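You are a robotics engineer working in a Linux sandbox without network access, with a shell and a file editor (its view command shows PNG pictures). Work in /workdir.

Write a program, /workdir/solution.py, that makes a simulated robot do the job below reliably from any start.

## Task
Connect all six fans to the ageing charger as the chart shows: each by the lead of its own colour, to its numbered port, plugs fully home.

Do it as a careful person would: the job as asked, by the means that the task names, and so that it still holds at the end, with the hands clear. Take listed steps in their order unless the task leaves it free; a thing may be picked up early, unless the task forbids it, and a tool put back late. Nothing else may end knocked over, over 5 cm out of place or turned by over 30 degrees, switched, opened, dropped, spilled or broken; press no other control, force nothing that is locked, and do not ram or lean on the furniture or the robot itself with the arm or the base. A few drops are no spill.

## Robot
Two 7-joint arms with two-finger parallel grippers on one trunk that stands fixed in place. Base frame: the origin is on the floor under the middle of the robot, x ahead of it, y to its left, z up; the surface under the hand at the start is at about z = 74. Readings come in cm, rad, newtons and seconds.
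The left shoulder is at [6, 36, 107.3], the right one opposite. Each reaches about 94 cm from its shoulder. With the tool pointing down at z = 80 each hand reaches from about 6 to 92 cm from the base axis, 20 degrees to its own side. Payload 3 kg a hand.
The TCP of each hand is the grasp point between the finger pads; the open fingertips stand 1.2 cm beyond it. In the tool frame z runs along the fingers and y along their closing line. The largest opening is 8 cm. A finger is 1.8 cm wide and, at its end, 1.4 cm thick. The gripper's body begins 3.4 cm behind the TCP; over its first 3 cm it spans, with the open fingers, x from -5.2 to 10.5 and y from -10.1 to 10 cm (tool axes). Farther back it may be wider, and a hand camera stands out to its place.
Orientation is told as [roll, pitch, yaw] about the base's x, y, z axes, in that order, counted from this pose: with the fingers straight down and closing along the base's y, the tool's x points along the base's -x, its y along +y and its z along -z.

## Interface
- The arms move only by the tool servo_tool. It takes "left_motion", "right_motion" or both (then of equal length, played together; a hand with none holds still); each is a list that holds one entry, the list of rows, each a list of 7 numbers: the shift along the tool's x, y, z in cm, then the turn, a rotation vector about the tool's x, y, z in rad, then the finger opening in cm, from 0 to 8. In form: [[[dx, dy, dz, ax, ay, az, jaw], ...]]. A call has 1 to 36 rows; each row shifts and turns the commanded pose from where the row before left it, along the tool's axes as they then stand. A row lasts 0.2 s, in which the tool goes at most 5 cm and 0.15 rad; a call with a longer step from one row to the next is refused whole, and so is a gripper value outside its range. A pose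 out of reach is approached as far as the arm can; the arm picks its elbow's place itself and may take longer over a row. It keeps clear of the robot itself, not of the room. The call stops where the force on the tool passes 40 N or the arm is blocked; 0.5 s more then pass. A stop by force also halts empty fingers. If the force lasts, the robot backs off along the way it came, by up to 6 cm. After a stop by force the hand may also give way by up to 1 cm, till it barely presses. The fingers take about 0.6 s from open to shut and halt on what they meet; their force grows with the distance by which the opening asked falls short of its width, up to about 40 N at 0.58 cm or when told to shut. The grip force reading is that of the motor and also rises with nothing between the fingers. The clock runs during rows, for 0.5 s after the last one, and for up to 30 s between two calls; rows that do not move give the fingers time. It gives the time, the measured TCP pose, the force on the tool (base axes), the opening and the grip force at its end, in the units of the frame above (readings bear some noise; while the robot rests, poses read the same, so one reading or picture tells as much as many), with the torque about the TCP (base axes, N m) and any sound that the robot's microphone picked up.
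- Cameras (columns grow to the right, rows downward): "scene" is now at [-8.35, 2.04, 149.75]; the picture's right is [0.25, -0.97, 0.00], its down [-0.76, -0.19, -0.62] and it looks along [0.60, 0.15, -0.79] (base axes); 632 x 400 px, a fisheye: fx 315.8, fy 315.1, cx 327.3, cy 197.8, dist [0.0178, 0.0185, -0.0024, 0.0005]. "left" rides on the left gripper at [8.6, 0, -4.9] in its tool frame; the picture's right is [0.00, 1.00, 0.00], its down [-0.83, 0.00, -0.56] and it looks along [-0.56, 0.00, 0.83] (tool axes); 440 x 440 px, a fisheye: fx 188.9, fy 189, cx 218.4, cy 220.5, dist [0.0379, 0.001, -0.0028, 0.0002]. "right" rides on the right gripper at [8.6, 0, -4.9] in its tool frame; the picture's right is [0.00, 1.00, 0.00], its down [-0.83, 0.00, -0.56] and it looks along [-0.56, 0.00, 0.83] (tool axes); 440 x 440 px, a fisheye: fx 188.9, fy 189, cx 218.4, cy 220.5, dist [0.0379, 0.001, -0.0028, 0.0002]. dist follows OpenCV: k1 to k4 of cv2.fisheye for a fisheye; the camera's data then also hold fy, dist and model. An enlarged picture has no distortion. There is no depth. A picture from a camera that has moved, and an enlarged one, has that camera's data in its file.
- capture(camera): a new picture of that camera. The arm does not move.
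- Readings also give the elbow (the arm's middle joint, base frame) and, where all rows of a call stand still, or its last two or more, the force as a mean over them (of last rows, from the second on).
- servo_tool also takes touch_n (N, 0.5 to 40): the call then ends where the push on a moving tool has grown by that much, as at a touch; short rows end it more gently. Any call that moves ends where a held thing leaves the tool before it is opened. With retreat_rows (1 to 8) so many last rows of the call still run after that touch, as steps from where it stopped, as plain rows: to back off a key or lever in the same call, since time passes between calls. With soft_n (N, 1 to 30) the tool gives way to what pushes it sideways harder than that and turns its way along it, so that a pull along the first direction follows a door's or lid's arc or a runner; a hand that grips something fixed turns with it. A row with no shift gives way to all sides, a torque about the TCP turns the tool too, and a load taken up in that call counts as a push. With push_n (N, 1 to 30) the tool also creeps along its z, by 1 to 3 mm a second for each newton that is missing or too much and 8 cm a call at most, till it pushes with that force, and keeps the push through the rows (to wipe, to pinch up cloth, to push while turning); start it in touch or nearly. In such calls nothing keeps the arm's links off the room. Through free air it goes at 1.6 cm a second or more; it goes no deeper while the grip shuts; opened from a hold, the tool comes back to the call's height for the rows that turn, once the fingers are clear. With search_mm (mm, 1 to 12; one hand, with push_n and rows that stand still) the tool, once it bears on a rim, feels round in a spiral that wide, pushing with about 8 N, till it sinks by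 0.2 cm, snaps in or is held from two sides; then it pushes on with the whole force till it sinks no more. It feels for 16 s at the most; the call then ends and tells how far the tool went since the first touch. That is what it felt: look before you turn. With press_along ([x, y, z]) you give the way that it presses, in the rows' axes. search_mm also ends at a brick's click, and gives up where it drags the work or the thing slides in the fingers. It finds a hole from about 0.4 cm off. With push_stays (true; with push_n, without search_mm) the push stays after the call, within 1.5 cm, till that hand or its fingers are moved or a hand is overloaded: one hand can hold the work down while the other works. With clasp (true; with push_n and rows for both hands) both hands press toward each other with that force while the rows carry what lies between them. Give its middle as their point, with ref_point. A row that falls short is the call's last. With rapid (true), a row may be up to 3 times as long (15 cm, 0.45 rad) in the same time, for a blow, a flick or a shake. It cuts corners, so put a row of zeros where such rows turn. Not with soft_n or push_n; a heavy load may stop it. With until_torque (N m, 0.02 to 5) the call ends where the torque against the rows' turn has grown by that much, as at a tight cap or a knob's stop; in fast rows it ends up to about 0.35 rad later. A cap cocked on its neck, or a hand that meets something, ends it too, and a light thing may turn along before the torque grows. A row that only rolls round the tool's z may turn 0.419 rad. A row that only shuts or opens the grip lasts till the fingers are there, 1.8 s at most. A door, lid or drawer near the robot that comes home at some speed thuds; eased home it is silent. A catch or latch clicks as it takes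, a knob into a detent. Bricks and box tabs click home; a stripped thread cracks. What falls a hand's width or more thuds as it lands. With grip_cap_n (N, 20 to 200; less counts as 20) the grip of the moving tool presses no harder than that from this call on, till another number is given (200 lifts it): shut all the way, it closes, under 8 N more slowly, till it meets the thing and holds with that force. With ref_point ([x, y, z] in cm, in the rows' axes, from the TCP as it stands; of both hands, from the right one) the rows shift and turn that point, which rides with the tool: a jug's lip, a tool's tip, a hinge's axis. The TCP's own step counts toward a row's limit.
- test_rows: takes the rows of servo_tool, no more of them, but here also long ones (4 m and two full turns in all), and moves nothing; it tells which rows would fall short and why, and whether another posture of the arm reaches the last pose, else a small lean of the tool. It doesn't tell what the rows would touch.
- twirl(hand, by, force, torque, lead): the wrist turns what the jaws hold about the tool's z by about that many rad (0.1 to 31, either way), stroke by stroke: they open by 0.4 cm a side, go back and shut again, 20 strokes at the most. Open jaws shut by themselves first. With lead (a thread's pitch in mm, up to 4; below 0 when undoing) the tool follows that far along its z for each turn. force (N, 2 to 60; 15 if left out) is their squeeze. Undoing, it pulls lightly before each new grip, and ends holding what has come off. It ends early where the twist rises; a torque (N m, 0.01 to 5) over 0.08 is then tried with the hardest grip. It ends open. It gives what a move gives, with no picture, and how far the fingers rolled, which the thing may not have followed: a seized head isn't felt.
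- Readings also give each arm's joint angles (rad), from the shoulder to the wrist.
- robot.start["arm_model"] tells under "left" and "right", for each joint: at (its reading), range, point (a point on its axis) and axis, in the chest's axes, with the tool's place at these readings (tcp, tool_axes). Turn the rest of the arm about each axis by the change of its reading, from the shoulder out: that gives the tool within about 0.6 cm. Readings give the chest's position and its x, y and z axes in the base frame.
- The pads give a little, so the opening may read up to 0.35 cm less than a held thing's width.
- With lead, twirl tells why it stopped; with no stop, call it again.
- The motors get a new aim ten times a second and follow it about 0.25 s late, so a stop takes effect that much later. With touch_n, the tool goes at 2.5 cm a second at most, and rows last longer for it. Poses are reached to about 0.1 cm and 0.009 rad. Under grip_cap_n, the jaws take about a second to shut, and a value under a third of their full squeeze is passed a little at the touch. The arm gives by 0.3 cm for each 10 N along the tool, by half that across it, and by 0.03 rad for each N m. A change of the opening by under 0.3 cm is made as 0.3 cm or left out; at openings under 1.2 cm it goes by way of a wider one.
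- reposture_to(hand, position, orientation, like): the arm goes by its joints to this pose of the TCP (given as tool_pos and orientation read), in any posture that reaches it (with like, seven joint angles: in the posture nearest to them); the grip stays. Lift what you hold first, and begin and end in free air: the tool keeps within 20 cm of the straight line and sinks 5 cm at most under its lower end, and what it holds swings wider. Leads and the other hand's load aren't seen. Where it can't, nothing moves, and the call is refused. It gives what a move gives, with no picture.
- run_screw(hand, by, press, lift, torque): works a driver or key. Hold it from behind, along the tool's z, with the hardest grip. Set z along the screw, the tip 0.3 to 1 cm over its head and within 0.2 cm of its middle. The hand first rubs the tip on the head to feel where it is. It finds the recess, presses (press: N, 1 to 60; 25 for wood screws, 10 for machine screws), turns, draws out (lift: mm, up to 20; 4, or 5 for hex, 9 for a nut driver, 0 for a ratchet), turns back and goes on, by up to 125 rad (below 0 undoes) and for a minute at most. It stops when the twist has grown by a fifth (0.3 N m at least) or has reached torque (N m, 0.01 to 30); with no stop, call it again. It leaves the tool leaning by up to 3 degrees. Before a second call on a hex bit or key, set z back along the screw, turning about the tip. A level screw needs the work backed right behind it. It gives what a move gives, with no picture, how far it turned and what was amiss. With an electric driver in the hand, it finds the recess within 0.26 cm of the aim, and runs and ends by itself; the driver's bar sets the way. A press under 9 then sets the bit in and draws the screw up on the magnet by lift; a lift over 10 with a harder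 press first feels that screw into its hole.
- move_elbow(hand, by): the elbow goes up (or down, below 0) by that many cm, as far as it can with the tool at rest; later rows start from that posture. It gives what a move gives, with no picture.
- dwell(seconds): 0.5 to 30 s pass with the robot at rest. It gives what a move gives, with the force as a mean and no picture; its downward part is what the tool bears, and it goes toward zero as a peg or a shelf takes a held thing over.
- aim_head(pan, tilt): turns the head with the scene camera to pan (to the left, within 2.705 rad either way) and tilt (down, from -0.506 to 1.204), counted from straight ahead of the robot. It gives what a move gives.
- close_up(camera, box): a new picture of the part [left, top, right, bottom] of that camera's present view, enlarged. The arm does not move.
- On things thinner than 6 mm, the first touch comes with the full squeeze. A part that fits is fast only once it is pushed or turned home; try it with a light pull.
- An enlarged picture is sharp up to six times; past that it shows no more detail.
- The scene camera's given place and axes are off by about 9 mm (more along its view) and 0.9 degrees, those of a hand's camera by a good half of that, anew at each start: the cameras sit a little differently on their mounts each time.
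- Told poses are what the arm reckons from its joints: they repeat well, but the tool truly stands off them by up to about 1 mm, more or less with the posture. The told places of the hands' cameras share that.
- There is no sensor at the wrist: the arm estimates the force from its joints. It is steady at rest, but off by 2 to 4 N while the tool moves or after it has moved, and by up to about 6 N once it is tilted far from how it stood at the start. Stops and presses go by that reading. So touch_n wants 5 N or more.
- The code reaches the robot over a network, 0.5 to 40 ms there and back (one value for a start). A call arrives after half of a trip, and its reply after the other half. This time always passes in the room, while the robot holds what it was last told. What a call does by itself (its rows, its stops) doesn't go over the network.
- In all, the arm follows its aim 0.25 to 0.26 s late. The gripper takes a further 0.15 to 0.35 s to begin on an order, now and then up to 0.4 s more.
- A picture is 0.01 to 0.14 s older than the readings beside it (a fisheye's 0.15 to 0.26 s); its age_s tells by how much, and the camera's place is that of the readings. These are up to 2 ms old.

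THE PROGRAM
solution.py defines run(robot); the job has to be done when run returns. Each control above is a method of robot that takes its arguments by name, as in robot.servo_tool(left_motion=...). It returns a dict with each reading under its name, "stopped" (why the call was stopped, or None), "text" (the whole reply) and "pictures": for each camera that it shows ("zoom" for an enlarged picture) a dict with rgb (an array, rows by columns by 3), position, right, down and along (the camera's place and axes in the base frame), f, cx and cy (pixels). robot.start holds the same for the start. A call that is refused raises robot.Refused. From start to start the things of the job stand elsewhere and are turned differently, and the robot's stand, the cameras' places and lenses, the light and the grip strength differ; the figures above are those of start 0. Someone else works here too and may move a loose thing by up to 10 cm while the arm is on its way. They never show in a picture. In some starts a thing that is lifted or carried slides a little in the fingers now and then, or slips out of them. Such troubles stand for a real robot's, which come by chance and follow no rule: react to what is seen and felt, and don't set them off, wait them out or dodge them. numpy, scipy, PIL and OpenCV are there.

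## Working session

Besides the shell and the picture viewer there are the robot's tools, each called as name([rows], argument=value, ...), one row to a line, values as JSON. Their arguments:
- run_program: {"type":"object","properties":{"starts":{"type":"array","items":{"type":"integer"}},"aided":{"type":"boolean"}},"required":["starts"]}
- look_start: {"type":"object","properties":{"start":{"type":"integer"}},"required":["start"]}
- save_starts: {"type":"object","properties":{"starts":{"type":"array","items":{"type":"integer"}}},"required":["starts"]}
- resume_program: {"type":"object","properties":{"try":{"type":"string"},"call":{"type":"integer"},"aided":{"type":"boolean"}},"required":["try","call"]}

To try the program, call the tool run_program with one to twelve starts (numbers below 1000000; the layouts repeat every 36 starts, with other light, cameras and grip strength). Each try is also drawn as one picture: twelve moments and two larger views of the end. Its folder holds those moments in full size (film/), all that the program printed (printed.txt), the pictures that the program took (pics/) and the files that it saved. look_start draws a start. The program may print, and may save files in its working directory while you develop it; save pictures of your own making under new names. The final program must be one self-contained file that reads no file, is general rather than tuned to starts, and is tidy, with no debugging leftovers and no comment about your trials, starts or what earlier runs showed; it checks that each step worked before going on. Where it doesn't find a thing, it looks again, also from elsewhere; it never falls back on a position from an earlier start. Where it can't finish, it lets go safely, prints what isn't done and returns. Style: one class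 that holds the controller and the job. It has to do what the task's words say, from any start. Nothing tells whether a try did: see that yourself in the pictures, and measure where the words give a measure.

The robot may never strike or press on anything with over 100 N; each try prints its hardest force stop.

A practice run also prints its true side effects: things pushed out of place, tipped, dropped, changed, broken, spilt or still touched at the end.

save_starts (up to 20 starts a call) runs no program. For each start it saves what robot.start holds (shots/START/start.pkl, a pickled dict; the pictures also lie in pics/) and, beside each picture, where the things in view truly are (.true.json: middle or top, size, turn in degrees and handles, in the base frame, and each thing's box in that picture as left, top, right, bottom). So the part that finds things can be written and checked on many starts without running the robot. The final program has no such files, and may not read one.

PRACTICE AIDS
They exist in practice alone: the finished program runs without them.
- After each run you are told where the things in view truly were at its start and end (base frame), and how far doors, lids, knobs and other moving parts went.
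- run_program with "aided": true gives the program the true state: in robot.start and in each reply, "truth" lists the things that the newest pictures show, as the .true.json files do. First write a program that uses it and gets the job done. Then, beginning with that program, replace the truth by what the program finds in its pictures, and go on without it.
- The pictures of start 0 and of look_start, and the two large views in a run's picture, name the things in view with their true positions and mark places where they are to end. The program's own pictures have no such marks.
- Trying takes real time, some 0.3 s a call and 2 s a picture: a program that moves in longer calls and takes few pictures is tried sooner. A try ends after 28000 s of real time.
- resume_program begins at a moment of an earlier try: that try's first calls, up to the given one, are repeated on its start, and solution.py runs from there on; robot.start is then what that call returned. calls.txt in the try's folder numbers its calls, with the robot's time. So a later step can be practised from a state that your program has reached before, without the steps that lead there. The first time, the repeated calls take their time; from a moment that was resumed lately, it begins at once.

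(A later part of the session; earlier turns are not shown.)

```bash
cd /workdir; cat src/50_grasp.py
```

```text
    # ---------------------------------------------------------------- what lies round a plug

    def strands(self, views, plug, key):
        """For each colour, the points round a plug at which the views agree on a cable or another plug."""
        heights = np.arange(-1.5, 6, 0.16)
        points = placed(levelled(plug, 0), grid(np.arange(-8.5, 5, CELL), np.arange(-6, 6, CELL), heights))
        labels = []
        for view in views:
            label = np.pad(self.labels(view, plug, key), 1, constant_values=UNSEEN)
            pixels = np.clip(self.project(view, points).round() + 1, 0, np.array(label.shape[::-1]) - 1).astype(int)
            labels.append(label[pixels[..., 1], pixels[..., 0]])
        labels = np.array(labels)
        excused = ((labels == UNSEEN) & (heights < 4)) | ((labels != BARE) & (heights < plug[2, 3] - TABLE_Z + 0.2))
        before_face = placed(inverse(self.bench), points)[..., 0] < -0.5
        found = {}
        for index, colour in enumerate(COLOURS):
            votes = labels == index
            taken = before_face & (votes.sum(0) > 1) & (votes | excused | ((labels == ITSELF) & (colour == key[0]))).all(0)
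            runs = ndimage.label(taken, np.pad(np.ones((1, 1, 3)), ((1, 1), (1, 1), (0, 0))))[0][taken] - 1
            middles = np.array([np.bincount(runs, axis) / np.bincount(runs) for axis in points[taken].T]).T
            found[colour] = middles[(np.bincount(runs) > 1) & (middles[:, 2] > TABLE_Z - 0.3)]
        return found

    @staticmethod
    def follow_cable(points, plug, kind):
        """Poses along the cable that leaves a plug, and which of the points lie on it."""
        course = [plug @ pose(x=-PLUG_SIZE[kind][0] / 2 - back) for back in (0.1, 0.7)]
        while len(course) < 12:
            near = points[np.linalg.norm((points - placed(course[-1], [-0.7, 0, 0])) * [1, 1, 0.6], axis=1) < 0.5]
            if len(near) < 3:
                break
            x, y, z = course[-2][:3, 3] - near.mean(0)
            course.append(pose(*near.mean(0), pitch=-np.arctan2(z, np.hypot(x, y)), yaw=np.arctan2(y, x)))
        gaps = np.linalg.norm((points[:, None] - np.array(course)[:, :3, 3]) * [1, 1, 0.6], axis=2)
        return course[3::2], gaps.min(1) < 0.65

    def other_plugs(self, view, key):
        """Points on the loose plugs round a plug, with their metal, which looks much like the table."""
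        middle, span, points = placed(inverse(self.bench), self.plugs[key][:3, 3]), np.arange(-7, 7, 0.15), []
        for colour in filter(self.loose_ends, COLOURS):
            for (_, kind), plug in self.spot_plugs([view], colour, self.loose_ends(colour), middle[0] + span, middle[1] + span).items():
                length, width, height = np.array(PLUG_SIZE[kind]) / 2
                if colour != key[0] or np.linalg.norm((plug - self.plugs[key])[:2, 3]) > 1.1:
                    points.append(self.box(plug, np.arange(-length, length + METAL[kind], CELL), np.arange(-width, width, CELL), [height - 0.3]))
        return points

    def surroundings(self, views, key):
        """Places to hold a plug's own cable by, and the points of all else that lies or hangs round it."""
        strands = self.strands(views, self.plugs[key], key)
        course, own = self.follow_cable(strands[key[0]], self.plugs[key], key[1])
        strands[key[0]] = strands[key[0]][~own]
        return course, np.concatenate([*strands.values(), *self.other_plugs(views[0], key)])

    # ---------------------------------------------------------------- picking up and laying down

    def neighbours(self, key):
        """The plugs whose ports are so near that they leave no room for a finger."""
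        return {other for other, port in self.ports.items() if 0 < abs(self.ports[key][1, 3] - port[1, 3]) < 4}

    def has_neighbour(self, key):
        return bool(self.neighbours(key) & self.seated)

    def holds_for(self, key):
        """Where along the plug the fingers may stand while it goes in, the best place first."""
        if key[1] == "narrow":
            return -0.8, -0.4, -1.2, -0.1, -1.55
        return (REAR_HOLD,) if self.has_neighbour(key) else (-1.1, -0.7, -1.4, -0.3, REAR_HOLD)

    def home(self, key):
        """The pose of a plug that is fully in its port."""
        return self.bench @ self.ports[key] @ pose(x=RECESS[key[1]] - PLUG_SIZE[key[1]][0] / 2)

    def reaches_port(self, hand, key):
        return self.overreach(hand, self.home(key) @ pose(self.holds_for(key)[0] + 0.5, 0, 1)) < 1

    def body_clears(self, target):
        """Whether the gripper's hub, rail and camera keep off the table, the charger, the fans and the seated plugs."""
        solids = [self.box(self.bench, [0, 1.5], np.arange(-31, 31.1, 0.5), [7.3])]
        for key in self.seated:
            length, width, height = np.array(PLUG_SIZE[key[1]]) / 2
            solids += [self.box(self.home(key), [-length, 0], [-width, width], [height]), self.box(self.home(key), [-length - 0.8], [0], [0.25])]
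        x, y, z = placed(inverse(target), np.concatenate(solids)).T
        hub, rail = (np.hypot(x, y) < 5.6) & (z > 4.05), (np.abs(x) < 2) & (np.abs(y) < 10.4) & (z > 3)
        camera = (x < 0) & (x > -11) & (np.abs(y) < 3.5) & (z > 3)
        return not (hub | rail | camera).any() and self.box(target, [-10.5, 2], [-10, 10], [3.2])[:, 2].min() > TABLE_Z + 1.2

    def can_stand(self, hand, target):
        return self.overreach(hand, target) < 1 and self.wrist_turns(hand, target) and self.body_clears(target)

    def grips(self, hand, key, course):
        """All ways to take a plug: (place along it, cost, pose of the hand, width of what it holds, whether it can go in so)."""
        plug = self.plugs[key]
        _, width, height = PLUG_SIZE[key[1]]
        holds = self.holds_for(key) if self.reaches_port(hand, key) and abs(angles(plug)[0]) < 0.65 else ()
        width, height = np.abs(plug[2, [[2, 1], [1, 2]]]) @ [width, height] / np.hypot(*plug[2, 1:3])
        places = [(along, plug @ pose(x=along), width, height) for along in dict.fromkeys(holds + (-0.5, 0.2, -1.2, 0.9, REAR_HOLD))]
        places += [(-3.0 - index, place, 0.6, 0.5) for index, place in enumerate(course)]
        for (along, place, wide, high), tip, skew, lean in itertools.product(places, (LOW_TIP, HIGH_TIP), SKEWS, (1, 0)):
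            _, pitch, yaw = angles(place)
            on_cable = along < REAR_HOLD
            if (tip == HIGH_TIP and along < -1.5) or (abs(skew) > 0.7 and not on_cable and abs(along) > 0.6):
                continue
            target = pose(*place[:3, 3], pitch=pitch * lean * (not on_cable), yaw=yaw + skew) @ pose(z=FINGER_TIP + tip - high / 2)
            lowest = self.box(target, [-FINGER_WIDTH / 2, FINGER_WIDTH / 2], [0], [-FINGER_TIP])[:, 2].min() - TABLE_Z
            target = pose(z=(0.05 if on_cable else tip) - lowest if place[2, 3] < TABLE_Z + 0.5 else max(0, tip - lowest) - 0.2 * on_cable) @ target
            direct = along in holds and abs(skew) < (0.2 if along == REAR_HOLD else 0.4) and abs(pitch * (1 - lean)) < 0.1
            cost = 0.1 * holds.index(along) if direct else 2 + 0.1 * abs(along + 0.5) + on_cable * -along / 3
            if self.can_stand(hand, target):
                across = wide / np.cos(skew) + FINGER_WIDTH * abs(np.tan(skew))
                cost += 0.8 * (tip == HIGH_TIP) + (6 if direct and along < -1.5 else 2 if direct else 1.4) * abs(skew) - 0.01 * lean
                yield along, cost, target, across, direct

    def choose_grip(self, hand, key, course, others):
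        """The least crowded way to take a plug: (place along it, pose of the hand, opening, whether it can go in so)."""
        low = others[others[:, 2] < self.plugs[key][2, 3] + PLUG_SIZE[key[1]][2] / 2 + 0.25]
        thickness, choices = FINGER_THICKNESS + 0.15 * len(self.barred[key]), []
        for along, cost, target, across, direct in self.grips(hand, key, course):
            cost += sum(np.interp(abs(along - failed), [0.3, 1.2], [3, 0]) for failed in self.barred[key])
            x, y, z = placed(inverse(target), low).T
            for play in (0.4, 0.22):
                hit = (np.abs(x) < FINGER_WIDTH / 2 + 0.05) & (np.abs(y) < across / 2 + play + thickness) & (z > -FINGER_TIP - 0.08)
                crowding = min(6 * hit.sum() * CELL ** 2, 3 + hit.sum() * CELL ** 2)
                choices.append((cost + crowding + 0.2 * (play < 0.3), along, target, across + 2 * play, direct))
        best = min(choices, key=lambda choice: choice[0], default=None)
        self.note("grip", best and (round(best[0], 2), float(best[1]), round(best[2][2, 3] - TABLE_Z - FINGER_TIP, 2), round(best[3], 2), best[4], angles(inverse(self.plugs[key]) @ best[2])))
        return best and best[1:]

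    def way_in(self, over, opening, others):
        """Where the shut fingers can come down to push aside the cables that hang over a plug; None if none does."""
        x, y, z = placed(inverse(over), others).T
        x, y = x[z > -FINGER_TIP - 0.1], y[z > -FINGER_TIP - 0.1]

        def crowding(ahead, aside, gap):
            return ((np.abs(x - ahead) < FINGER_WIDTH / 2 + 0.4) & (np.abs(y - aside) < gap / 2 + FINGER_THICKNESS + 0.25)).sum()

        if crowding(0, 0, opening) < 4:
            return None
        shifts = grid(np.arange(-4, 3.1, 0.5), np.arange(-4, 4.1, 0.5)).reshape(-1, 2)
        entries = (over @ pose(*shift) for shift in sorted(shifts, key=lambda shift: np.linalg.norm(shift) + 0.5 * crowding(*shift, 0)))
        return next(filter(self.body_clears, entries), over)

    def take(self, hand, key, target, opening, others):
        """Comes down round a plug and shuts the fingers on it; returns whether they hold something."""
        top = self.plugs[key][2, 3] + PLUG_SIZE[key[1]][2] / 2
        over = pose(z=max(0.5, top + FINGER_TIP + 0.2 - target[2, 3])) @ target
        entry = self.way_in(over, opening, others)
        self.note("entry", None if entry is None else (inverse(over) @ entry)[:2, 3])
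        first = over if entry is None else entry
        if self.move(hand, lifted(first, SAFE_HEIGHT), first @ pose(z=5.5), jaw=opening if entry is None else 0, settle=1):
            return False
        if self.move(hand, first @ pose(z=1.5), first @ pose(z=0.5), first, step=2, settle=1 + (entry is None)):
            return False
        if entry is not None and (self.move(hand, over, step=0.8, settle=1) or self.ease_open(hand, opening)):
            return False
        lag = pose(*(over - self.hand_pose(hand))[:3, 3])
        self.move(hand, lag @ target, step=0.2, touch_n=7, settle=1, pressing=True)
        short = (inverse(target) @ self.hand_pose(hand))[2, 3]
        self.note("down", lag[:3, 3], (inverse(target) @ self.hand_pose(hand))[:3, 3])
        return short < 0.45 and self.set_jaw(hand, 0) > 0.12

    def lift_out(self, hand, key, others):
        """Lifts a plug, drawing it back first from under any cable that hangs over its front; returns why it was stopped, or None."""
        tip = placed(inverse(self.aim[hand]) @ self.plugs[key], [PLUG_SIZE[key[1]][0] / 2 + METAL[key[1]], 0, 0])
        x, y, z = placed(inverse(self.aim[hand]), others).T
        over = x[(x > -0.5) & (x < tip[0] + 0.3) & (np.abs(y - tip[1]) < 0.8) & (z > tip[2] + 0.6)]
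        start = pose(z=0.7) @ self.aim[hand]
        back = start @ pose(x=-min(tip[0] + 0.6 - over.min(), 4.5)) if len(over) > 3 else start
        back = back if self.can_stand(hand, back) else start
        self.note("unhook", (inverse(start) @ back)[0, 3])
        return self.move(hand, start, back, lifted(back, CARRY_HEIGHT), step=1.5, pressing=True)

    def hooked_side(self, hand):
        """The side of the finger whose dark pad has a cable lying on its top, or zero."""
        half, sides = self.state[hand + "_grip_width"] / 2, (1, -1)
        view = self.close_up(hand, self.box(self.hand_pose(hand), [-1, 1], [-half - 1.5, half + 1.5], [PAD_TOP]))
        tops = [self.box(view["hand"], np.arange(-0.7, 0.6, 0.05), side * (half + np.arange(0.2, 0.6, 0.05)), [PAD_TOP]) for side in sides]
        rgb = self.seen_at(view, np.array(tops), cv2.blur(view["rgb"].astype(np.float32), (3, 3)))
        dark = np.percentile(rgb, 25, (0, 1))
        covered = ((rgb - dark).max(2) > 0.7 * dark.mean() + 8).mean(1)
        self.note("pads", covered, dark)
        return sides[covered.argmax()] if covered.max() > 0.1 else 0

    def let_go(self, hand):
        """Opens the fingers, rises, and tips off any cable that has caught on one of them."""
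        self.ease_open(hand, self.state[hand + "_grip_width"] + 0.92)
        self.move(hand, self.raised(hand, SAFE_HEIGHT), step=3)
        upright = levelled(self.aim[hand], self.aim[hand][2, 3] - TABLE_Z)
        for shift in (3, 5, 7, 7):
            side = self.hooked_side(hand)
            if not side:
                break
            self.move(hand, upright @ pose(y=side * shift, roll=side * 0.55), jaw=8, step=1.5, settle=STILL)
            self.move(hand, upright @ pose(y=side * shift), settle=2)
            self.in_doubt = True

    def anchor(self, view, key, xs, ys):
        """Follows a loose plug's cable over the bench's table; returns the point that it gets to, and the length up to there."""
        frame, cell, spots = self.bench @ pose(z=0.5), xs[1] - xs[0], grid(xs, ys)
        lead = ndimage.binary_dilation(self.top_view([view], lambda view: view["masks"][key[0]], frame, xs, ys) > 0.15, iterations=2)
        plug = self.on_plane(view, self.project(view, self.plugs[key][:3, 3]), frame[:3, 3], frame[:3, 2])
        away = np.linalg.norm(spots - placed(inverse(frame), plug)[:2], axis=2)
        front = reached = away <= away.min() + 1
        length = 1.0
        for step in range(int(17 / cell)):
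            grown = ndimage.binary_dilation(reached, ndimage.generate_binary_structure(2, 1 + step % 2)) & lead & ~reached
            if grown.any():
                front, reached, length = grown, reached | grown, length + cell
        return spots[front][away[front].argmax()], length

    def trail(self, key, target):
        """How far ahead of the fingers a plug lies once they have shut at this pose."""
        x, y, _ = placed(inverse(target), self.plugs[key][:3, 3])
        return np.copysign(np.hypot(x, y), x)

    def free_spot(self, hand, key, target):
        """Where the hand can lay a plug that it takes at this pose: clear of others, with the cable drawn rather than pushed."""
        plug, cell = self.plugs[key], 0.25
        here = placed(inverse(self.bench), plug[:3, 3])
        self.hover(hand, placed(self.bench, [min(here[0] - 10, -20), here[1], 26]))
        view = self.read_table(self.close_up(hand, self.box(self.bench, [-28, -2], here[1] + np.array([-17, 17]), [0])))
        xs, ys = np.arange(-36, -0.5, cell), np.arange(-46, 46, cell)
        anchor, length = self.anchor(view, key, xs, ys)
        tangled = abs(angles(plug)[0]) > 0.4 or here[2] > 2
        others = view["clutter"] * (1 - 0.8 * cv2.dilate(view["masks"][key[0]], np.ones((5, 5))))
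        clutter = np.mean([np.abs(self.top_view([view], lambda _: others, self.bench @ pose(z=z), xs, ys)) for z in (0.3, 0.8, 2.2)], 0)
        spots = grid(xs + 1, ys)
        x, y = np.moveaxis(spots, -1, 0)

        def distance(point):
            return np.linalg.norm(spots - point[:2], axis=2)

        cost = np.interp(x, [-12, -7], [1, 0.5]) * sum(weight * ndimage.uniform_filter(clutter, size, mode="constant", cval=1)
                                                       for size, weight in (((16, 24), 50), ((24, 32), 12)))
        cost += sum(4 * np.exp(-(distance(placed(inverse(self.bench), self.plugs[other][:3, 3])) / 4) ** 2) for other in self.plugs if other != key)
        cost += sum(4 * np.exp(-(distance(point) / 5) ** 2) for point in self.awkward[key])
        self.awkward[key].append(here)
        cost += 0.22 * distance(here) + 0.6 * np.maximum(length + 7 * tangled - distance(anchor), 0) + 0.03 * np.abs(y - self.ports[key][1, 3])
        cost[(x > -7) | (distance(self.ports[key[0], ENDS[key[1] == "wide"]][:, 3]) > 38)] = np.inf
        yaws = np.clip(np.arctan2(y - anchor[1], x - anchor[0]), -np.interp(x, [-12, -7], [1.2, 0.5]), np.interp(x, [-12, -7], [1.2, 0.5]))
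        takers = [taker for taker in HANDS if self.reaches_port(taker, key)] or HANDS
        self.note("anchor", anchor, length, tangled)
        self.note("keep", dict(plugs=dict(self.plugs), key=key, target=target, seated=set(self.seated)))
        for index in np.argsort(cost, axis=None)[:6000]:
            spot = self.bench @ pose(x.flat[index], y.flat[index], LAY_HEIGHT, yaw=yaws.flat[index])
            next_grips = [pose(x=0.8) @ pose(*spot[:3, 3], yaw=yaw) @ pose(x=-0.8) for yaw in (angles(spot)[2], np.clip(angles(plug)[2], -1.3, 1.3))]
            rest = spot @ pose(x=-self.trail(key, target))
            if self.can_stand(hand, rest) and any(all(self.can_stand(taker, grip) for grip in next_grips) for taker in takers):
                return rest
        return levelled(target, LAY_HEIGHT)

    def lay_down(self, hand, target):
        """Carries what the hand holds over the hanging cables to a pose on the table, and leaves it there."""
        while not self.body_clears(target):
            target = pose(*-0.5 * self.bench[:3, 0]) @ target
        self.note("lay", placed(inverse(self.bench), target[:3, 3]), angles(target)[2])
        way = self.raised(hand, CARRY_HEIGHT), lifted(target, CARRY_HEIGHT), lifted(target, LAY_HEIGHT + 2.5)
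        if not self.move(hand, *way, step=1.5, turn=0.1):
            self.move(hand, pose(z=0.4) @ target, step=0.3, touch_n=7, settle=1, pressing=True)
        if self.state[hand + "_grip_width"] < 0.6:
            self.set_jaw(hand, 4.5)
        self.let_go(hand)
```

```bash
cd /workdir; cat src/60_insert.py src/70_job.py
```

```text
    # ---------------------------------------------------------------- plugging in

    def holding(self, hand, kind):
        return -0.36 < self.state[hand + "_grip_width"] - PLUG_SIZE[kind][1] < 0.08

    @staticmethod
    def overlap(kind, held):
        """The length of a plug, from its rear, that the fingers reach along."""
        return FINGER_WIDTH / 2 + PLUG_SIZE[kind][0] / 2 - held[0, 3]

    def measure_held(self, hand, key, held, port):
        """Looks at the plug between the fingers and at its port; returns its pose in the hand (None if unsure) and the view."""
        kind = key[1]
        corners = self.box(self.hand_pose(hand) @ held, [-2.8, 2.2], [-1.6, 1.6], [-0.8, 0.8])
        view = self.close_up(hand, np.concatenate([corners, self.box(port, [0], [-1.2, 1.2], [-0.8, 0.8])]))
        fingers, gap = view["hand"], self.state[hand + "_grip_width"]

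        def hidden(points):
            rays = view["pose"][:3, 3] + (points - view["pose"][:3, 3]) * np.linspace(0.6, 1, 60)[:, None, None]
            x, y, z = np.moveaxis(placed(inverse(fingers), rays), -1, 0)
            return ((np.abs(x) < 1.0) & (z > -1.3) & (np.abs(y) - gap / 2 > np.where(z < PAD_TOP, -0.1, 0.7))).any(0)

        best = None, 0.25
        for slide in (0, -0.5, -1, 0.4):
            guess, overlap = fingers @ held @ pose(x=slide), self.overlap(kind, held) - slide
            like = self.likeness(view, guess, key)
            if like is not None and best[1] < 0.85:
                trust = [0.15, 0.05, 0.04, 0.01 if gap < PLUG_SIZE[kind][1] - 0.05 else 0.1, 0.025, np.interp(overlap, [0.5, 1], [0.06, 0.005])]
                plug, share = self.fit_plug([view], [like], guess, kind, np.array(trust), hidden, (overlap - PLUG_SIZE[kind][0]) / 2)
                if share > best[1] + 0.15:
                    best = inverse(fingers) @ plug, share
        self.note("held", best[1], gap, *((best[0][:3, 3], angles(best[0])) if best[0] is not None else ()), "prior", held[:3, 3], angles(held))
        self.note("keep", dict(held=held, fit=held if best[0] is None else best[0], key=key))
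        return best[0], view

    def push_on(self, hand, goal, first, limit, rim=-np.inf):
        """Pushes toward a pose in short steps, steering against the arm's give, till a plug snaps in or bears on the rim.

        Returns the depth that it reached before the push grew hard enough to slide a plug in the fingers.
        """
        ahead, trim, hardest, gently = self.bench[:3, 0], np.zeros(3), 0, first
        self.snapped = False
        for depth in np.arange(first, 1.9, 0.25):
            force = self.force(hand)
            miss = (goal - self.hand_pose(hand))[:3, 3] + 0.02 * (force - np.clip(force, -3, 3))
            trim += 0.75 * (miss - ahead * (miss @ ahead))
            stopped = self.move(hand, pose(*ahead * depth + trim) @ goal, step=0.13, settle=1, pressing=True)
            reached, hardest = (self.hand_pose(hand) - goal)[:3, 3] @ ahead, max(hardest, -self.force(hand) @ ahead)
            self.note("step", depth, (inverse(goal) @ self.hand_pose(hand))[:3, 3], angles(inverse(goal) @ self.hand_pose(hand))[1], self.force(hand), self.snapped)
            if hardest < 20:
                gently = reached
            if stopped or hardest > (11.5 if reached < rim else limit) or reached > 0.45 or (self.snapped and depth > 0.5):
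                break
        self.note("push", [gently, hardest], (inverse(goal) @ self.hand_pose(hand))[:3, 3], self.force(hand), "snap" if self.snapped else None)
        self.move(hand, pose(*ahead * (reached + 0.05)) @ goal, step=0.5, settle=1, pressing=True)
        return gently

    def push_in(self, hand, key, held, port):
        """Pushes the held plug into the port from just before it; returns whether it is in far enough to stay."""
        metal = METAL[key[1]]
        goal = port @ pose(x=-PLUG_SIZE[key[1]][0] / 2) @ inverse(held)

        def at(depth):
            return pose(*port[:3, 0] * depth) @ goal

        self.move(hand, at(-metal - 0.5), step=0.8, settle=2)
        depth = self.push_on(hand, goal, -metal, 25, 0.18 - metal)
        if self.snapped or (key[1] == "wide" and depth > -0.5):
            return True
        self.move(hand, at(-metal - 1.5), step=0.5, settle=1, pressing=True)
        return False

    def withdraw(self, hand, key):
        """Slides the fingers off the plug in its port, presses it home if it has not snapped in yet, and rises."""
        width = PLUG_SIZE[key[1]][1]
        self.set_jaw(hand, max(self.state[hand + "_grip_width"] + 0.33, width + (0.2 if self.has_neighbour(key) else 0.6)))
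        if self.has_neighbour(key) or not self.snapped:
            back = placed(inverse(self.behind(key, 0.9)), self.aim[hand][:3, 3])[0]
            self.move(hand, pose(*-self.bench[:3, 0] * back) @ self.aim[hand], step=0.4, settle=1, pressing=True)
            if not self.snapped:
                self.press_back(hand, key, True)
                self.in_doubt |= not self.snapped
        self.move(hand, pose(z=1.5) @ self.aim[hand], self.raised(hand, SAFE_HEIGHT), step=2.5)

    def fit_to_push(self, key, held):
        return np.abs(angles(held)).max() < 0.23 and 0.15 < self.overlap(key[1], held) < (0.65 if self.has_neighbour(key) else 2.3)

    def plug_in(self, hand, key, held):
        """Takes the held plug to its port and pushes it in; returns whether it is home."""
        kind = key[1]
        port = self.bench @ self.ports[key]
        standoff = port @ pose(x=-2.1 - METAL[kind] - PLUG_SIZE[kind][0] / 2)
        if self.move(hand, lifted(standoff @ inverse(held), CARRY_HEIGHT), step=3):
            return False
        for rise in (0.08, 0.25, -0.08):
            if self.move(hand, standoff @ inverse(held), step=1.5, settle=STILL) or not self.holding(hand, kind):
                return False
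            held, view = self.measure_held(hand, key, held, port)
            if held is None or not self.fit_to_push(key, held):
                return False
            mouth = self.find_port(view, port[:3, 3], kind, (0.35, 0.3))
            self.note("mouth", None if mouth is None else mouth - port[:3, 3])
            shift = np.zeros(3) if mouth is None else mouth - port[:3, 3]
            if self.push_in(hand, key, held, pose(*shift) @ port @ pose(z=rise)):
                self.withdraw(hand, key)
                return True
        return False

    def behind(self, key, gap):
        """The pose of the hand with the fingers that far behind a plug in its port."""
        return self.home(key) @ pose(-PLUG_SIZE[key[1]][0] / 2 - FINGER_WIDTH / 2 - gap, 0, 0.8)

    def press_back(self, hand, key, firmly):
        """Presses on the back of a plug in its port, with a finger either side of its sleeve."""
        self.move(hand, self.behind(key, 0.9), step=0.4, settle=1, pressing=True)
        self.set_jaw(hand, 0.72)
        self.note("pressing", key)
        self.push_on(hand, self.behind(key, 0), -0.25, 27 if firmly else 12)
        self.move(hand, self.behind(key, 0.7), step=0.6, settle=1, pressing=True)
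        self.set_jaw(hand, 1.4)

    def press_home(self, hand, key, plug):
        """Comes down astride the cable of a plug that was seen at this pose in its port, and presses it home."""
        self.use(hand)
        self.presses[key] += 1
        before = pose(*placed(plug, [-PLUG_SIZE[key[1]][0] / 2 - FINGER_WIDTH / 2 - 1, 0, 0]), yaw=angles(self.bench)[2]) @ pose(z=0.8)
        if not (self.move(hand, self.raised(hand, SAFE_HEIGHT), lifted(before, SAFE_HEIGHT), before @ pose(z=2.5), jaw=1.6)
                or self.move(hand, before, step=0.4, touch_n=7, settle=1)):
            self.press_back(hand, key, self.seat_error(key, plug)[0] > 0.14)
        self.move(hand, self.raised(hand, SAFE_HEIGHT), step=2.5)

    def seat_error(self, key, plug):
        """How far a plug stands out of its port, how far beside its middle, and how far it is askew."""
        off, nose = inverse(self.home(key)) @ plug, [PLUG_SIZE[key[1]][0] / 2, 0, 0]
        front = placed(off, nose) - nose
        return -front[0] - RECESS[key[1]], np.abs(front[1:]).max(), np.abs(angles(off)[1:]).max()

    def fit_seated(self, views, key):
        """The pose of a plug in its port, judged by its rear; None if it isn't there."""
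        home = self.home(key)
        likes = [self.likeness(view, home, key) for view in views]
        if any(like is None for like in likes):
            return None
        for out in (0, 0.55):
            plug, share = self.fit_plug(views, likes, home @ pose(x=-out), key[1], np.array([0.3, 0.1, 0.1, 0.05, 0.1, 0.1]),
                                        lambda points: placed(inverse(home), points)[:, 0] > 0.3)
            self.note("seat", key, share, placed(inverse(home) @ plug, [PLUG_SIZE[key[1]][0] / 2, 0, 0]) - [PLUG_SIZE[key[1]][0] / 2, 0, 0], angles(inverse(home) @ plug))
            if share > 0.5 and self.seat_error(key, plug)[1] < 0.5:
                return plug
        return None

    def check_group(self, keys, ports, distance, sides):
        """Looks at the plugs in a group of ports and notes those that need a press; returns those that it doesn't see."""
        middle = np.mean(ports, 0) - [1.5, 0, 0]
        hand = min(HANDS, key=lambda hand: self.overreach(hand, self.bench @ pose(*middle)))
        self.use(hand)
        views, unseen = [], []
        for aside in sides:
            self.hover(hand, placed(self.bench, [-distance, middle[1] + aside, 18]))
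            views.append(self.close_up(hand, np.concatenate([self.box(self.home(key), [-3, 2], [-2, 2], [0]) for key in keys])))
        for key in keys:
            plug = self.fit_seated(views, key)
            if plug is None:
                unseen.append(key)
                continue
            out, _, askew = self.seat_error(key, plug)
            if max(out - 0.14, askew - 0.08) > 0.04 * self.presses[key]:
                self.slack[key] = hand, plug
        return unseen

    def check_ports(self):
        """Looks at all plugs that should be in, twice where in doubt; those that aren't will be sought below their ports."""
        self.slack, self.in_doubt = {}, False
        for ports in (FAN_PORTS[:3], CHARGER_PORTS[:3], CHARGER_PORTS[3:], FAN_PORTS[3:]):
            keys = [key for key in self.seated if tuple(self.ports[key][:3, 3]) in ports]
            for distance, sides in ((6, (-4, 4)), (10, (-7, 7))):
                if keys:
                    keys = self.check_group(keys, ports, distance, sides)
            for key in keys:
                self.seated.remove(key)
                self.plugs[key] = levelled(self.home(key) @ pose(x=-2), 0.4)

    # ---------------------------------------------------------------- the job

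    def choose_hand(self, key):
        def cost(hand):
            grip = levelled(self.plugs[key], LAY_HEIGHT) @ pose(x=self.holds_for(key)[0])
            pick, port = self.overreach(hand, grip), self.overreach(hand, self.home(key))
            faults = 20 * (pick > 0.8) + 15 * (not self.wrist_turns(hand, grip)) + 10 * (not self.reaches_port(hand, key))
            return faults + max(pick, port, -4) - 1.5 * (hand == self.active) + 0.01 * port

        return min(HANDS, key=cost)

    def hindrance(self, key, other):
        """How much plugging in one plug will drag another about, or hang a cable in the way of taking it."""
        port, plug = self.ports[key][:2, 3], inverse(self.bench) @ self.plugs[key]
        way = placed(plug, [-20, 0, 0])[:2] - port
        share = np.linspace(0, 1, 25)[:, None]
        cable = port + (1 - share) ** 2 * [-3, 0] + 2 * share * (1 - share) * [-13, 0] + share ** 2 * way * 22 / np.linalg.norm(way)
        grip = placed(inverse(self.bench) @ self.plugs[other], [-1, 0, 0])[:2]
        hangs = np.exp(-(np.linalg.norm(cable - grip, axis=1).min() / 3.5) ** 2) * np.interp(grip[0], [-14, -9], [2.5, 0.7])
        if key[0] == other[0]:
            drags = 0.13 * max(abs(port[1] - plug[1, 3]) - 5, 0) + 0.3 * (key[1] == "wide")
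        else:
            drags = 0.3 * ((grip[1] - port[1]) * (grip[1] - plug[1, 3]) < 0)
        return hangs + drags * np.interp(grip[0], [-13, -7], [0.8, 1.5])

    def next_plug(self):
        """The first plug of the order that hangs the fewest cables over plugs that are still loose."""
        keys = frozenset(key for key in self.plugs if self.attempts[key] < ATTEMPTS)
        hindrance = {pair: self.hindrance(*pair) for pair in itertools.permutations(keys, 2)}
        neighbours = {key: self.neighbours(key) for key in keys}

        def cost(first, rest):
            hemmed_in = len(neighbours[first] - rest) == 2
            return sum(hindrance[first, other] for other in rest - {first}) + 0.3 * hemmed_in + least(rest - {first})

        @functools.lru_cache(None)
        def least(rest):
            return min((cost(first, rest) for first in rest), default=0)

        return min(sorted(keys), default=None, key=lambda key: cost(key, keys) + 0.03 * (self.choose_hand(key) != self.active)
                   + 0.7 * max(self.attempts[key] - 3, 0))

    def search_table(self):
        """Looks over the table while a loose plug's place is unknown."""
        for hand in sorted(HANDS, key=lambda hand: hand != self.active):
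            if len(self.plugs) + len(self.seated) < len(self.ports):
                self.map_leads(self.look_over(hand))

    def connect(self, key):
        """Makes one attempt at a plug: puts it in, or lays it where it is easier to take."""
        self.attempts[key] += 1
        views, hand = self.inspect(key), self.active
        if views is None:
            return
        if np.linalg.norm((self.plugs[key] - self.home(key))[:3, 3]) < 1:
            return self.seat(key)
        course, others = self.surroundings(views, key)
        self.note("keep", dict(plug=self.plugs[key], key=key, seated=set(self.seated)))
        grip = self.choose_grip(hand, key, course, others)
        if grip is None:
            return
        along, target, opening, direct = grip
        rest = levelled(target, LAY_HEIGHT) if direct else self.free_spot(hand, key, target)
        if not self.take(hand, key, target, opening, others):
            self.barred[key].append(along)
            return self.let_go(hand)
        lying = inverse(self.hand_pose(hand)) @ self.plugs[key]
        yaw = np.interp(self.overlap(key[1], lying), [0.5, 1], [angles(lying)[2], 0])
        held = pose(lying[0, 3], np.sin(yaw), lying[2, 3], pitch=angles(lying)[1], yaw=yaw)
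        self.note("took", self.state[hand + "_grip_width"], held[:3, 3])
        ready = direct and self.holding(hand, key[1]) and self.fit_to_push(key, held)
        if not self.lift_out(hand, key, others) and ready and self.plug_in(hand, key, held):
            return self.seat(key)
        self.barred[key] = self.barred[key] + [along] if direct else []
        if self.state[hand + "_grip_width"] < 0.12:
            del self.plugs[key]
            return self.let_go(hand)
        self.plugs[key] = levelled(rest @ pose(x=self.trail(key, target)), 0.4)
        self.lay_down(hand, rest)

    def seat(self, key):
        self.seated.add(key)
        del self.plugs[key]

    def unfinished(self):
        return [key for key in itertools.product(COLOURS, ENDS) if key not in self.seated or key in self.slack]

    def work(self):
        """Presses home what is slack, plugs in all that is loose, and checks the ports."""
        for key, (hand, plug) in self.slack.items():
            self.press_home(hand, key, plug)
        self.search_table()
        while (key := self.next_plug()) is not None:
            self.note("=====", key)
            self.connect(key)
            if self.in_doubt:
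                self.check_ports()
            self.search_table()
        self.check_ports()

    def put_down(self, hand):
        """Leaves whatever the hand holds on the table before the bench."""
        if self.jaw[hand] == 0 and self.state[hand + "_grip_width"] > 0.12:
            self.move(hand, pose(*-2 * self.bench[:3, 0]) @ self.aim[hand], step=1)
            self.lay_down(hand, levelled(self.aim[hand], LAY_HEIGHT))
        else:
            self.let_go(hand)

    def guarded(self, step):
        """Runs a step of the job; if that breaks off, the hand at work lets go safely."""
        try:
            return step()
        except Exception as trouble:
            self.note("TROUBLE", __import__("traceback").format_exc())
            print(f"A step broke off: {trouble!r}")
            if self.active:
                self.put_down(self.active)
            return False

    def run(self):
        if any(self.guarded(self.survey) for _ in range(3)):
            for _ in range(ROUNDS):
                if any(self.attempts[key] < ATTEMPTS for key in self.unfinished()):
                    self.guarded(self.work)
        if self.active:
            self.park(self.active)
        for colour, kind in self.unfinished():
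            print(f"Not done: the {colour} lead is not fully home in {'the charger' if kind == 'wide' else 'its fan'}.")
        if not self.unfinished():
            print("All six fans are connected as the chart shows.")
```

```bash
cd /workdir; cat src/20_survey.py src/30_find.py
```

```text
    # ---------------------------------------------------------------- the bench

    def find_racks(self, view):
        """The bench's rough pose, from the two wooden racks either side of the charger."""
        xs, ys, cell = np.arange(25, 115, 0.5), np.arange(-70, 70, 0.5), 0.5
        rgb = self.seen_at(view, grid(xs, ys, [TABLE_Z + 3.0])[:, :, 0]) + 4
        red, green, blue = np.moveaxis(rgb, -1, 0)
        wood = ((blue < 0.52 * red) & (green < 0.8 * red) & (green > 0.5 * red)).astype(np.float32)
        offsets = grid(np.arange(-25, 25.1, cell), np.arange(-45, 45.1, cell), [0.0])[:, :, 0]
        best = (0.15, None)
        for yaw in np.radians(np.arange(-24, 25, 2)):
            ahead, aside, _ = np.moveaxis(np.abs(placed(pose(x=-4.5) @ pose(yaw=-yaw), offsets)), -1, 0)
            racks = (ahead < 7.5) & (aside > 10.5) & (aside < 32.5)
            around = (ahead < 12) & (aside < 37) & ~racks
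            template = (racks / racks.sum() - around / around.sum()).astype(np.float32)
            score = cv2.filter2D(wood, -1, template, borderType=cv2.BORDER_CONSTANT)
            i, j = np.unravel_index(score.argmax(), score.shape)
            if score[i, j] > best[0]:
                best = (score[i, j], pose(xs[i], ys[j], TABLE_Z, yaw=yaw))
        return best[1]

    @staticmethod
    def dark_marks(bright, size, share):
        """Label picture and boxes (left, top, width, height, area) of the marks darker than their ground."""
        ground = cv2.morphologyEx(cv2.GaussianBlur(bright, (0, 0), 1), cv2.MORPH_CLOSE, np.ones((size, size)))
        _, labels, boxes, _ = cv2.connectedComponentsWithStats((bright < share * ground).astype(np.uint8))
        return labels, boxes

    @staticmethod
    def match_colours(samples):
        """Names six samples of colour after the leads, each name once."""
        def tints(colours):
            logs = np.log(np.array(colours, float) + 0.05)
            logs -= logs.mean(0)
            logs -= logs.mean(1, keepdims=True)
            return logs / np.linalg.norm(logs)

        gaps = np.linalg.norm(tints(samples)[:, None] - tints(list(LEAD_COLOURS.values())), axis=2)
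        return [COLOURS[index] for index in linear_sum_assignment(gaps ** 2)[1]]

    def read_chart(self, view):
        """The port number for each colour: each ruled line of the chart joins a swatch to a digit."""
        cell = 0.06
        points = placed(self.bench @ pose(x=CHART_X), grid([0.0], np.arange(26, -26, -cell), np.arange(36, 4, -cell))[0])
        rgb = np.ascontiguousarray(self.seen_at(view, points).transpose(1, 0, 2))
        labels, boxes = self.dark_marks(rgb.mean(2), 31, 0.7)
        lines = sorted((box for box in boxes if 7 < box[2] * cell < 14 and box[3] * cell < 0.9), key=lambda box: box[1])
        swatches, glyphs = [], []
        for left, top, width, height, _ in lines:
            row, column = top + height // 2, int(left - 1.31 * width)
            digits = [(index, box) for index, box in enumerate(boxes) if 0.1 < (box[0] - left - width) / width < 0.5
                      and abs(box[1] + box[3] / 2 - row) * cell < 0.9 and 1.5 < box[3] * cell < 3.5]
            if len(digits) == 1 and column > 10:
                index, (x, y, w, h, _) = digits[0]
                glyphs.append(cv2.resize((labels[y:y + h, x:x + w] == index).astype(np.float32), (5, 8), interpolation=cv2.INTER_AREA).ravel())
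                swatches.append(np.median(rgb[row - 8:row + 8, column - 10:column + 10], (0, 1)))
        if len(glyphs) != len(COLOURS):
            return None
        patterns = [[int(level) for level in digit.replace(" ", "")] for digit in DIGITS]
        likeness = np.corrcoef(glyphs, patterns)[:6, 6:]
        rows, numbers = linear_sum_assignment(-likeness)
        if likeness[rows, numbers].min() < 0.5:
            return None
        return dict(zip(self.match_colours(swatches), (int(number) + 1 for number in numbers)))

    def find_bench(self):
        """Finds the racks and reads the chart with the head's camera."""
        for pan, tilt in HEAD_VIEWS:
            self.call("aim_head", pan=pan, tilt=tilt)
            view = self.capture("scene")
            self.bench = self.find_racks(view)
            if self.bench is not None:
                self.chart = self.read_chart(self.close_up("scene", self.box(self.bench, [CHART_X], [-24, 24], [6, 34]), view))
                if self.chart:
                    return True
        return False

    def viewpoint(self, hand, point, distance, bearing, elevation, slant=0.6):
        """A pose of the hand whose camera looks at a point, slant radians ahead of the fingers' way."""
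        ray = pose(*point, yaw=angles(self.bench)[2] + bearing) @ pose(pitch=elevation)
        eye = ray @ pose(x=-distance, pitch=slant - np.pi / 2)
        return self.within_reach(hand, eye @ pose(*-(self.mount[hand] @ self.mount_error[hand])[:3, 3]))

    def brightness_at(self, view, points):
        return self.seen_at(view, points, view["rgb"].max(2).astype(np.float32), np.nan)

    def find_port_row(self, view):
        """Where six solid dark slots stand in an even row on the charger's face, from left to right."""
        cell = 0.04
        points = placed(self.bench, grid([0.0], np.arange(16, -16, -cell), np.arange(-2, 10, cell))[0])
        _, boxes = self.dark_marks(np.nan_to_num(self.brightness_at(view, points)), 35, 0.5)
        slots = np.array([(top + height / 2, left + width / 2) for left, top, width, height, area in boxes
                          if 0.9 < height * cell < 1.9 and 0.35 < width * cell < 0.95 and area > 0.7 * width * height])
        best = (0.3, [])
        for first, last in itertools.permutations(slots, 2):
            if 11 < (last[0] - first[0]) * cell < 20:
                gaps = np.linalg.norm(np.linspace(first, last, 6)[:, None] - slots, axis=2) * cell
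                if gaps.min(1).max() < best[0]:
                    best = (gaps.min(1).max(), points[tuple(slots[gaps.argmin(1)].astype(int).T)])
        return best[1]

    def find_port(self, view, middle, kind, reach):
        """Looks on the bench's face for a port's dark mouth, within reach (sideways, upward) of a point."""
        cell, rim = 0.01, 8
        frame = pose(*middle, yaw=angles(self.bench)[2])
        half = np.round(np.array(PORT_SIZE[kind]) / 2 / cell).astype(int)
        span = np.round(np.array(reach) / cell).astype(int)
        ys, zs = (np.arange(-count, count + 1) * cell for count in half + span + rim)
        bright = self.brightness_at(view, placed(frame, grid([0.0], ys, zs)[0]))
        if not np.isfinite(bright).all():
            return None
        beyond = (np.abs(grid(*(np.arange(-count, count + 1) for count in half + rim))) - half).max(-1)
        ring, lining = beyond > 0, (beyond <= 0) & (beyond > -rim)
        template = (ring / ring.sum() - lining / lining.sum()).astype(np.float32)
        score = cv2.matchTemplate(np.log(cv2.GaussianBlur(bright, (0, 0), 1.5) + 20), template, cv2.TM_CCORR)
        shift = np.array(np.unravel_index(score.argmax(), score.shape)) - span
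        if score.max() < 0.15 or (np.abs(shift) >= span).any():
            return None
        return placed(frame, [0, *(shift * cell)])

    def adjust(self, hand, sightings):
        """Fits the bench's pose and the camera's seat on the hand to (view, ports, pixels) sightings."""
        def unpack(values):
            return self.bench @ pose(*values[:3], yaw=values[3]), pose(*values[4:10]), values[10:].reshape(-1, 3)

        def misses(values):
            bench, error, drifts = unpack(values)
            seen = [(self.project(dict(view, pose=view["told"] @ error), placed(bench, ports) + drift) - pixels).ravel() / 0.25
                    for (view, ports, pixels), drift in zip(sightings, drifts)]
            return np.concatenate([values[4:7] / 0.6, values[7:10] / 0.01, [(bench[2, 3] - TABLE_Z) / 0.03], drifts.ravel() / 0.05, *seen])

        fit = least_squares(misses, np.zeros(10 + 3 * len(sightings)), loss="soft_l1", f_scale=2, x_scale="jac")
        self.bench, self.mount_error[hand], _ = unpack(fit.x)
        return np.median(np.abs(fit.fun))

    def sight_ports(self, hand, ports, kind, sightings, *stand):
        """Looks at some ports from one place and, if it sees them, refines the fit; returns the view."""
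        ports = np.array(ports)
        self.move(hand, self.viewpoint(hand, placed(self.bench, ports.mean(0)), *stand), jaw=8, settle=STILL)
        margin = 2.0 if sightings else 4.5
        view = self.close_up(hand, placed(self.bench, ports[:, None] + grid([0], [-margin, margin], [-margin, margin]).reshape(-1, 3)))
        guesses = self.find_port_row(view) if kind == "wide" else placed(self.bench, ports)
        found = [self.find_port(view, guess, kind, (0.5, 0.3)) for guess in guesses]
        seen = [index for index, point in enumerate(found) if point is not None]
        if len(seen) < 0.6 * len(ports):
            return None
        sightings.append((view, ports[seen], self.project(view, [found[index] for index in seen])))
        miss = self.adjust(hand, sightings)
        self.note("calibrate", hand, len(seen), miss, self.bench[:3, 3], angles(self.bench)[2], self.mount_error[hand][:3, 3], angles(self.mount_error[hand]))
        return view if miss < 3 else None

    def calibrate(self, hand):
        """Places the bench and the hand's camera by the ports; returns the colours of the fans on that side."""
        side, sightings = SIDE[hand], []
        self.use(hand)
        for distance, bearing, elevation in CHARGER_VIEWS:
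            if len(sightings) < 4:
                self.sight_ports(hand, CHARGER_PORTS, "wide", sightings, distance, bearing * side, elevation)
        if len(sightings) < 3:
            return None
        ports = [port for port in FAN_PORTS if port[1] * side > 0]
        for distance, bearing, elevation in RACK_VIEWS:
            view = self.sight_ports(hand, ports, "narrow", sightings, distance, bearing * side, elevation)
            if view is not None:
                self.benches[hand] = self.bench
                self.read_table(view)
                tops = [self.box(self.bench @ pose(*port), [0.8, 1.3, 1.8, 2.3], [-0.6, 0, 0.6], [2.1]) for port in ports]
                return list(np.median(self.seen_at(view, np.array(tops)), 1) * self.balance[hand])
        return None

    def survey(self):
        """Finds the port that each plug belongs in."""
        for hand in HANDS:
            self.park(hand)
        if not self.find_bench():
            return False
        fans = []
        for hand in HANDS:
            fans += self.calibrate(hand) or []
        if len(fans) < len(FAN_PORTS):
            return False
        for colour, port in zip(self.match_colours(fans), FAN_PORTS):
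            self.ports[colour, "narrow"] = pose(*port)
            self.ports[colour, "wide"] = pose(*CHARGER_PORTS[self.chart[colour] - 1])
        self.note("fans", self.match_colours(fans), np.round(fans), self.chart)
        return True

    # ---------------------------------------------------------------- loose plugs

    def tints(self, view):
        """Each pixel's brightness, and its colour as a departure from the table's grey."""
        rgb = cv2.GaussianBlur(view["rgb"].astype(np.float32), (0, 0), 0.7) * self.balance[view["camera"]]
        bright = rgb.mean(2)
        return bright, (rgb - bright[..., None]) / (bright[..., None] + 6)

    @staticmethod
    def hue_match(tint, lit, colour):
        way = np.array(LEAD_COLOURS[colour]) / np.mean(LEAD_COLOURS[colour]) - 1
        along = tint @ way / np.linalg.norm(way)
        across = np.sqrt(np.maximum((tint ** 2).sum(-1) - along ** 2, 0))
        share = along * lit / np.linalg.norm(way) / np.mean(LEAD_COLOURS[colour])
        return (np.clip((along - 1.5 * across - 0.06) / 0.1, 0, 1) * np.clip((share - 0.2) / 0.4, 0, 1)).astype(np.float32)

    def read_table(self, view):
        """Adds to a view of the table the masks of each lead's colour and of all that is not bare table."""
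        rows, columns = view["rgb"].shape[:2]
        spots = self.on_plane(view, grid(np.arange(4, rows, 8), np.arange(4, columns, 8))[..., ::-1], self.bench[:3, 3], self.bench[:3, 2])
        ahead = placed(inverse(self.bench), spots)[..., 0]
        bare = (ahead > -33) & (ahead < -0.5)
        coarse = cv2.blur(view["rgb"].astype(np.float32), (4, 4))[4::8, 4::8]
        grey = np.median(coarse[bare] if bare.any() else coarse.reshape(-1, 3), 0) + 1
        self.balance[view["camera"]] = grey.mean() / grey
        bright, tint = self.tints(view)
        table = ndimage.percentile_filter(np.where(bare, coarse.mean(2), grey.mean()), 40, size=25)
        lit = bright / (cv2.resize(table, (columns, rows)) + 1)
        strength = np.linalg.norm(tint, axis=2)
        view["masks"] = {colour: self.hue_match(tint, lit, colour) for colour in COLOURS if colour != "white"}
        view["masks"]["white"] = np.clip((lit - 1.25) / 0.35, 0, 1) * np.clip((0.24 - strength) / 0.08, 0, 1)
        view["clutter"] = np.maximum(np.clip((lit - 1.25) / 0.35, 0, 1), np.clip((strength - 0.12) / 0.1, 0, 1))
        return view

    def cover(self, view, plug, kind, margin, metal=False):
        """The pixels that a plug's body, or its metal, takes up."""
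        length, width, height = np.array(PLUG_SIZE[kind]) / 2 + margin
        span = [length - 2 * margin, length + METAL[kind]] if metal else [-length, length]
        corners = self.project(view, self.box(plug, span, [-width, width], [-height, height]))
        hull = cv2.convexHull(np.clip(corners, -3000, 3000).round().astype(np.int32))
        return cv2.fillConvexPoly(np.zeros(view["rgb"].shape[:2], np.uint8), hull, 1) > 0

    def labels(self, view, plug, key):
        """What each pixel shows: a lead (by its colour's index), the bare table, or the plug at that pose itself."""
        masks = np.array([view["masks"][colour] for colour in COLOURS])
        label = np.where(masks.max(0) > 0.5, masks.argmax(0), BARE)
        label[self.cover(view, plug, key[1], 0.1) & np.isin(label, [BARE, COLOURS.index(key[0])])] = ITSELF
        label[self.cover(view, plug, key[1], 0.1, metal=True) & (label == COLOURS.index("white"))] = ITSELF
        return label

    def loose_mask(self, view, colour):
        """The mask of a lead without its seated plugs; undecided where another lead may hide it."""
        mask = np.maximum(view["masks"][colour], 0.45 * np.max([view["masks"][other] for other in COLOURS], 0))
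        for kind in ENDS:
            if (colour, kind) in self.seated:
                mask[self.cover(view, self.home((colour, kind)), kind, 0.4)] = 0
        return mask

    def top_view(self, views, layer, frame, xs, ys):
        """The mean of a mask of several views, laid out on a plane; below zero where none sees it."""
        points = placed(frame, grid(xs, ys, [0.0])[:, :, 0])
        layers = np.array([self.seen_at(view, points, layer(view), np.nan) for view in views])
        count = np.isfinite(layers).sum(0)
        return np.where(count > 0, np.nansum(layers, 0) / np.maximum(count, 1), -1).astype(np.float32)

    @staticmethod
    def stencil(kind, yaw, cell):
        length, width, _ = PLUG_SIZE[kind]
        span = np.arange(-int(3.2 / cell), int(3.2 / cell) + 1) * cell
        x, y, _ = np.moveaxis(placed(pose(yaw=-yaw), grid(span, span, [0.0])[:, :, 0]), -1, 0)
        beyond = np.maximum(np.abs(x) - length / 2, np.abs(y) - width / 2)
        body = np.clip(0.5 - beyond / cell, 0, 1)
        tail = (x < -length / 2) & (x > -length / 2 - 1.6) & (np.abs(y) < 0.25)
        nose = (x > length / 2 + METAL[kind] + 0.2) & (x < 3.1) & (np.abs(y) < 0.3)
        margin = (1 - body) * (beyond < 0.45) * (np.abs(y) > np.where(x < 0, 0.4, width / 2))
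        parts = (0.8, body), (0.2, tail), (-0.8, margin), (-0.2, nose)
        return sum(weight * part / part.sum() for weight, part in parts).astype(np.float32)

    def spot_plugs(self, views, colour, kinds, xs, ys, height=0.5):
        """The likeliest poses of these ends of a lead, within a patch of the bench's table."""
        cell, frame = xs[1] - xs[0], self.bench @ pose(z=height)
        mask = np.maximum(self.top_view(views, lambda view: self.loose_mask(view, colour), frame, xs, ys), 0)
        mask[xs > -0.4] = 0
        yaws = np.radians(np.arange(-180, 180, 8))
        scores = np.array([[cv2.filter2D(mask, -1, self.stencil(kind, yaw, cell), borderType=cv2.BORDER_CONSTANT)
                            for yaw in yaws] for kind in kinds])
        spots = placed(frame, grid(xs, ys, [0.0])[:, :, 0])

        def near(point, radius):
            return np.linalg.norm((spots - point)[..., :2], axis=2) < radius

        best, blobs = scores.max(1) - 0.5, []
        for point in itertools.chain(*(self.missed[colour, kind] for kind in kinds)):
            best[:, near(point, 3.5)] *= 0.3
        while len(blobs) < len(kinds) and best.max() > 0:
            middle = spots[np.unravel_index(best.max(0).argmax(), mask.shape)]
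            peaks = [np.unravel_index(np.where(near(middle, 0.6), layer, -2).argmax(), mask.shape) for layer in best]
            blobs.append([(best[index, i, j], frame @ pose(xs[i], ys[j], yaw=yaws[scores[index, :, i, j].argmax()]))
                          for index, (i, j) in enumerate(peaks)])
            _, plug = max(blobs[-1], key=lambda blob: blob[0])
            best[:, near(middle, 1.8) | near(placed(plug, [-2.4, 0, 0]), 1.1)] = -1
        if not blobs:
            return {}
        pairs = zip(*linear_sum_assignment([[-score for score, _ in blob] for blob in blobs]))
        return {(colour, kinds[index]): blobs[blob][index][1] for blob, index in pairs}

    def loose_ends(self, colour):
        return [kind for kind in ENDS if (colour, kind) not in self.seated]

    def hover(self, hand, point):
        """Brings the hand's camera over a point, with the fingers well above the bench."""
        eye = placed(inverse(self.bench), point)
        target = self.bench @ pose(min(eye[0], -5), *eye[1:], pitch=-0.1) @ pose(*-self.mount[hand][:3, 3])
        self.move(hand, self.raised(hand, SAFE_HEIGHT), self.within_reach(hand, target), settle=STILL)

    def look_over(self, hand):
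        """Views of the table on the hand's side, from high up."""
        self.use(hand)
        self.hover(hand, placed(self.bench, [-17, 17 * SIDE[hand], 30]))
        return [self.read_table(self.close_up(hand, self.box(self.bench, [-31, -15, 0], np.add(middle, [-15, 0, 15]) * SIDE[hand], [0])))
                for middle in (3, 30)]

    def map_leads(self, views):
        for colour in COLOURS:
            if self.loose_ends(colour):
                self.plugs.update(self.spot_plugs(views, colour, self.loose_ends(colour), np.arange(-32, 0, 0.15), np.arange(-48, 48, 0.15)))

    def look_at(self, hand, plug, offset, half, scale=1.0):
        """A close view of the table round a plug, from an offset along and across it."""
        spot = pose(*plug[:2, 3], TABLE_Z, yaw=np.clip(angles(plug)[2], -0.6, 0.6))
        self.hover(hand, placed(spot, np.multiply([*offset, 15], scale)))
        span = [-half * scale, half * scale]
        return self.read_table(self.close_up(hand, self.box(pose(*placed(levelled(plug, 0.5), [-1.5, 0, 0])), span, span, [0])))

    def spot_near(self, view, key, half):
        middle = placed(inverse(self.bench), self.plugs[key][:3, 3])
        span = np.arange(-half, half, 0.1 if half < 8 else 0.15)
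        found = self.spot_plugs([view], key[0], self.loose_ends(key[0]), middle[0] + span, middle[1] + span)
        self.plugs.update(found)
        return key in found

    def home_in(self, key, scale):
        """Follows a plug with the camera till it is where it was expected; returns whether it is."""
        for _ in range(3):
            hand, expected = self.choose_hand(key), self.plugs[key]
            self.use(hand)
            if self.spot_near(self.look_at(hand, expected, (-2, 0), 7, scale), key, 7.5):
                if np.linalg.norm((self.plugs[key] - expected)[:2, 3]) < 2.5:
                    return True
            elif not self.spot_near(self.look_at(hand, expected, (-3.5, 0), 12, 1.3), key, 16):
                break
        return False

    def inspect(self, key):
        """Looks at a plug from three places, from farther off if it was missed before; returns the views, or None."""
        scale = (1.0, 1.45, 1.2, 1.7)[len(self.missed[key]) % 4]
        if self.home_in(key, scale):
            views = [self.look_at(self.active, self.plugs[key], offset, 5.3 * scale ** 0.5, scale) for offset in ((-2, 0), (-8, 7.5), (-8, -7.5))]
            self.plugs[key], share = self.fit_lying(views, self.plugs[key], key)
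            self.note("inspect", key, self.active, share, placed(inverse(self.bench), self.plugs[key][:3, 3]), angles(self.plugs[key]))
            if share > 0.45:
                self.missed[key].clear()
                return views
        self.missed[key].append(self.plugs.pop(key)[:3, 3])
        return None
```

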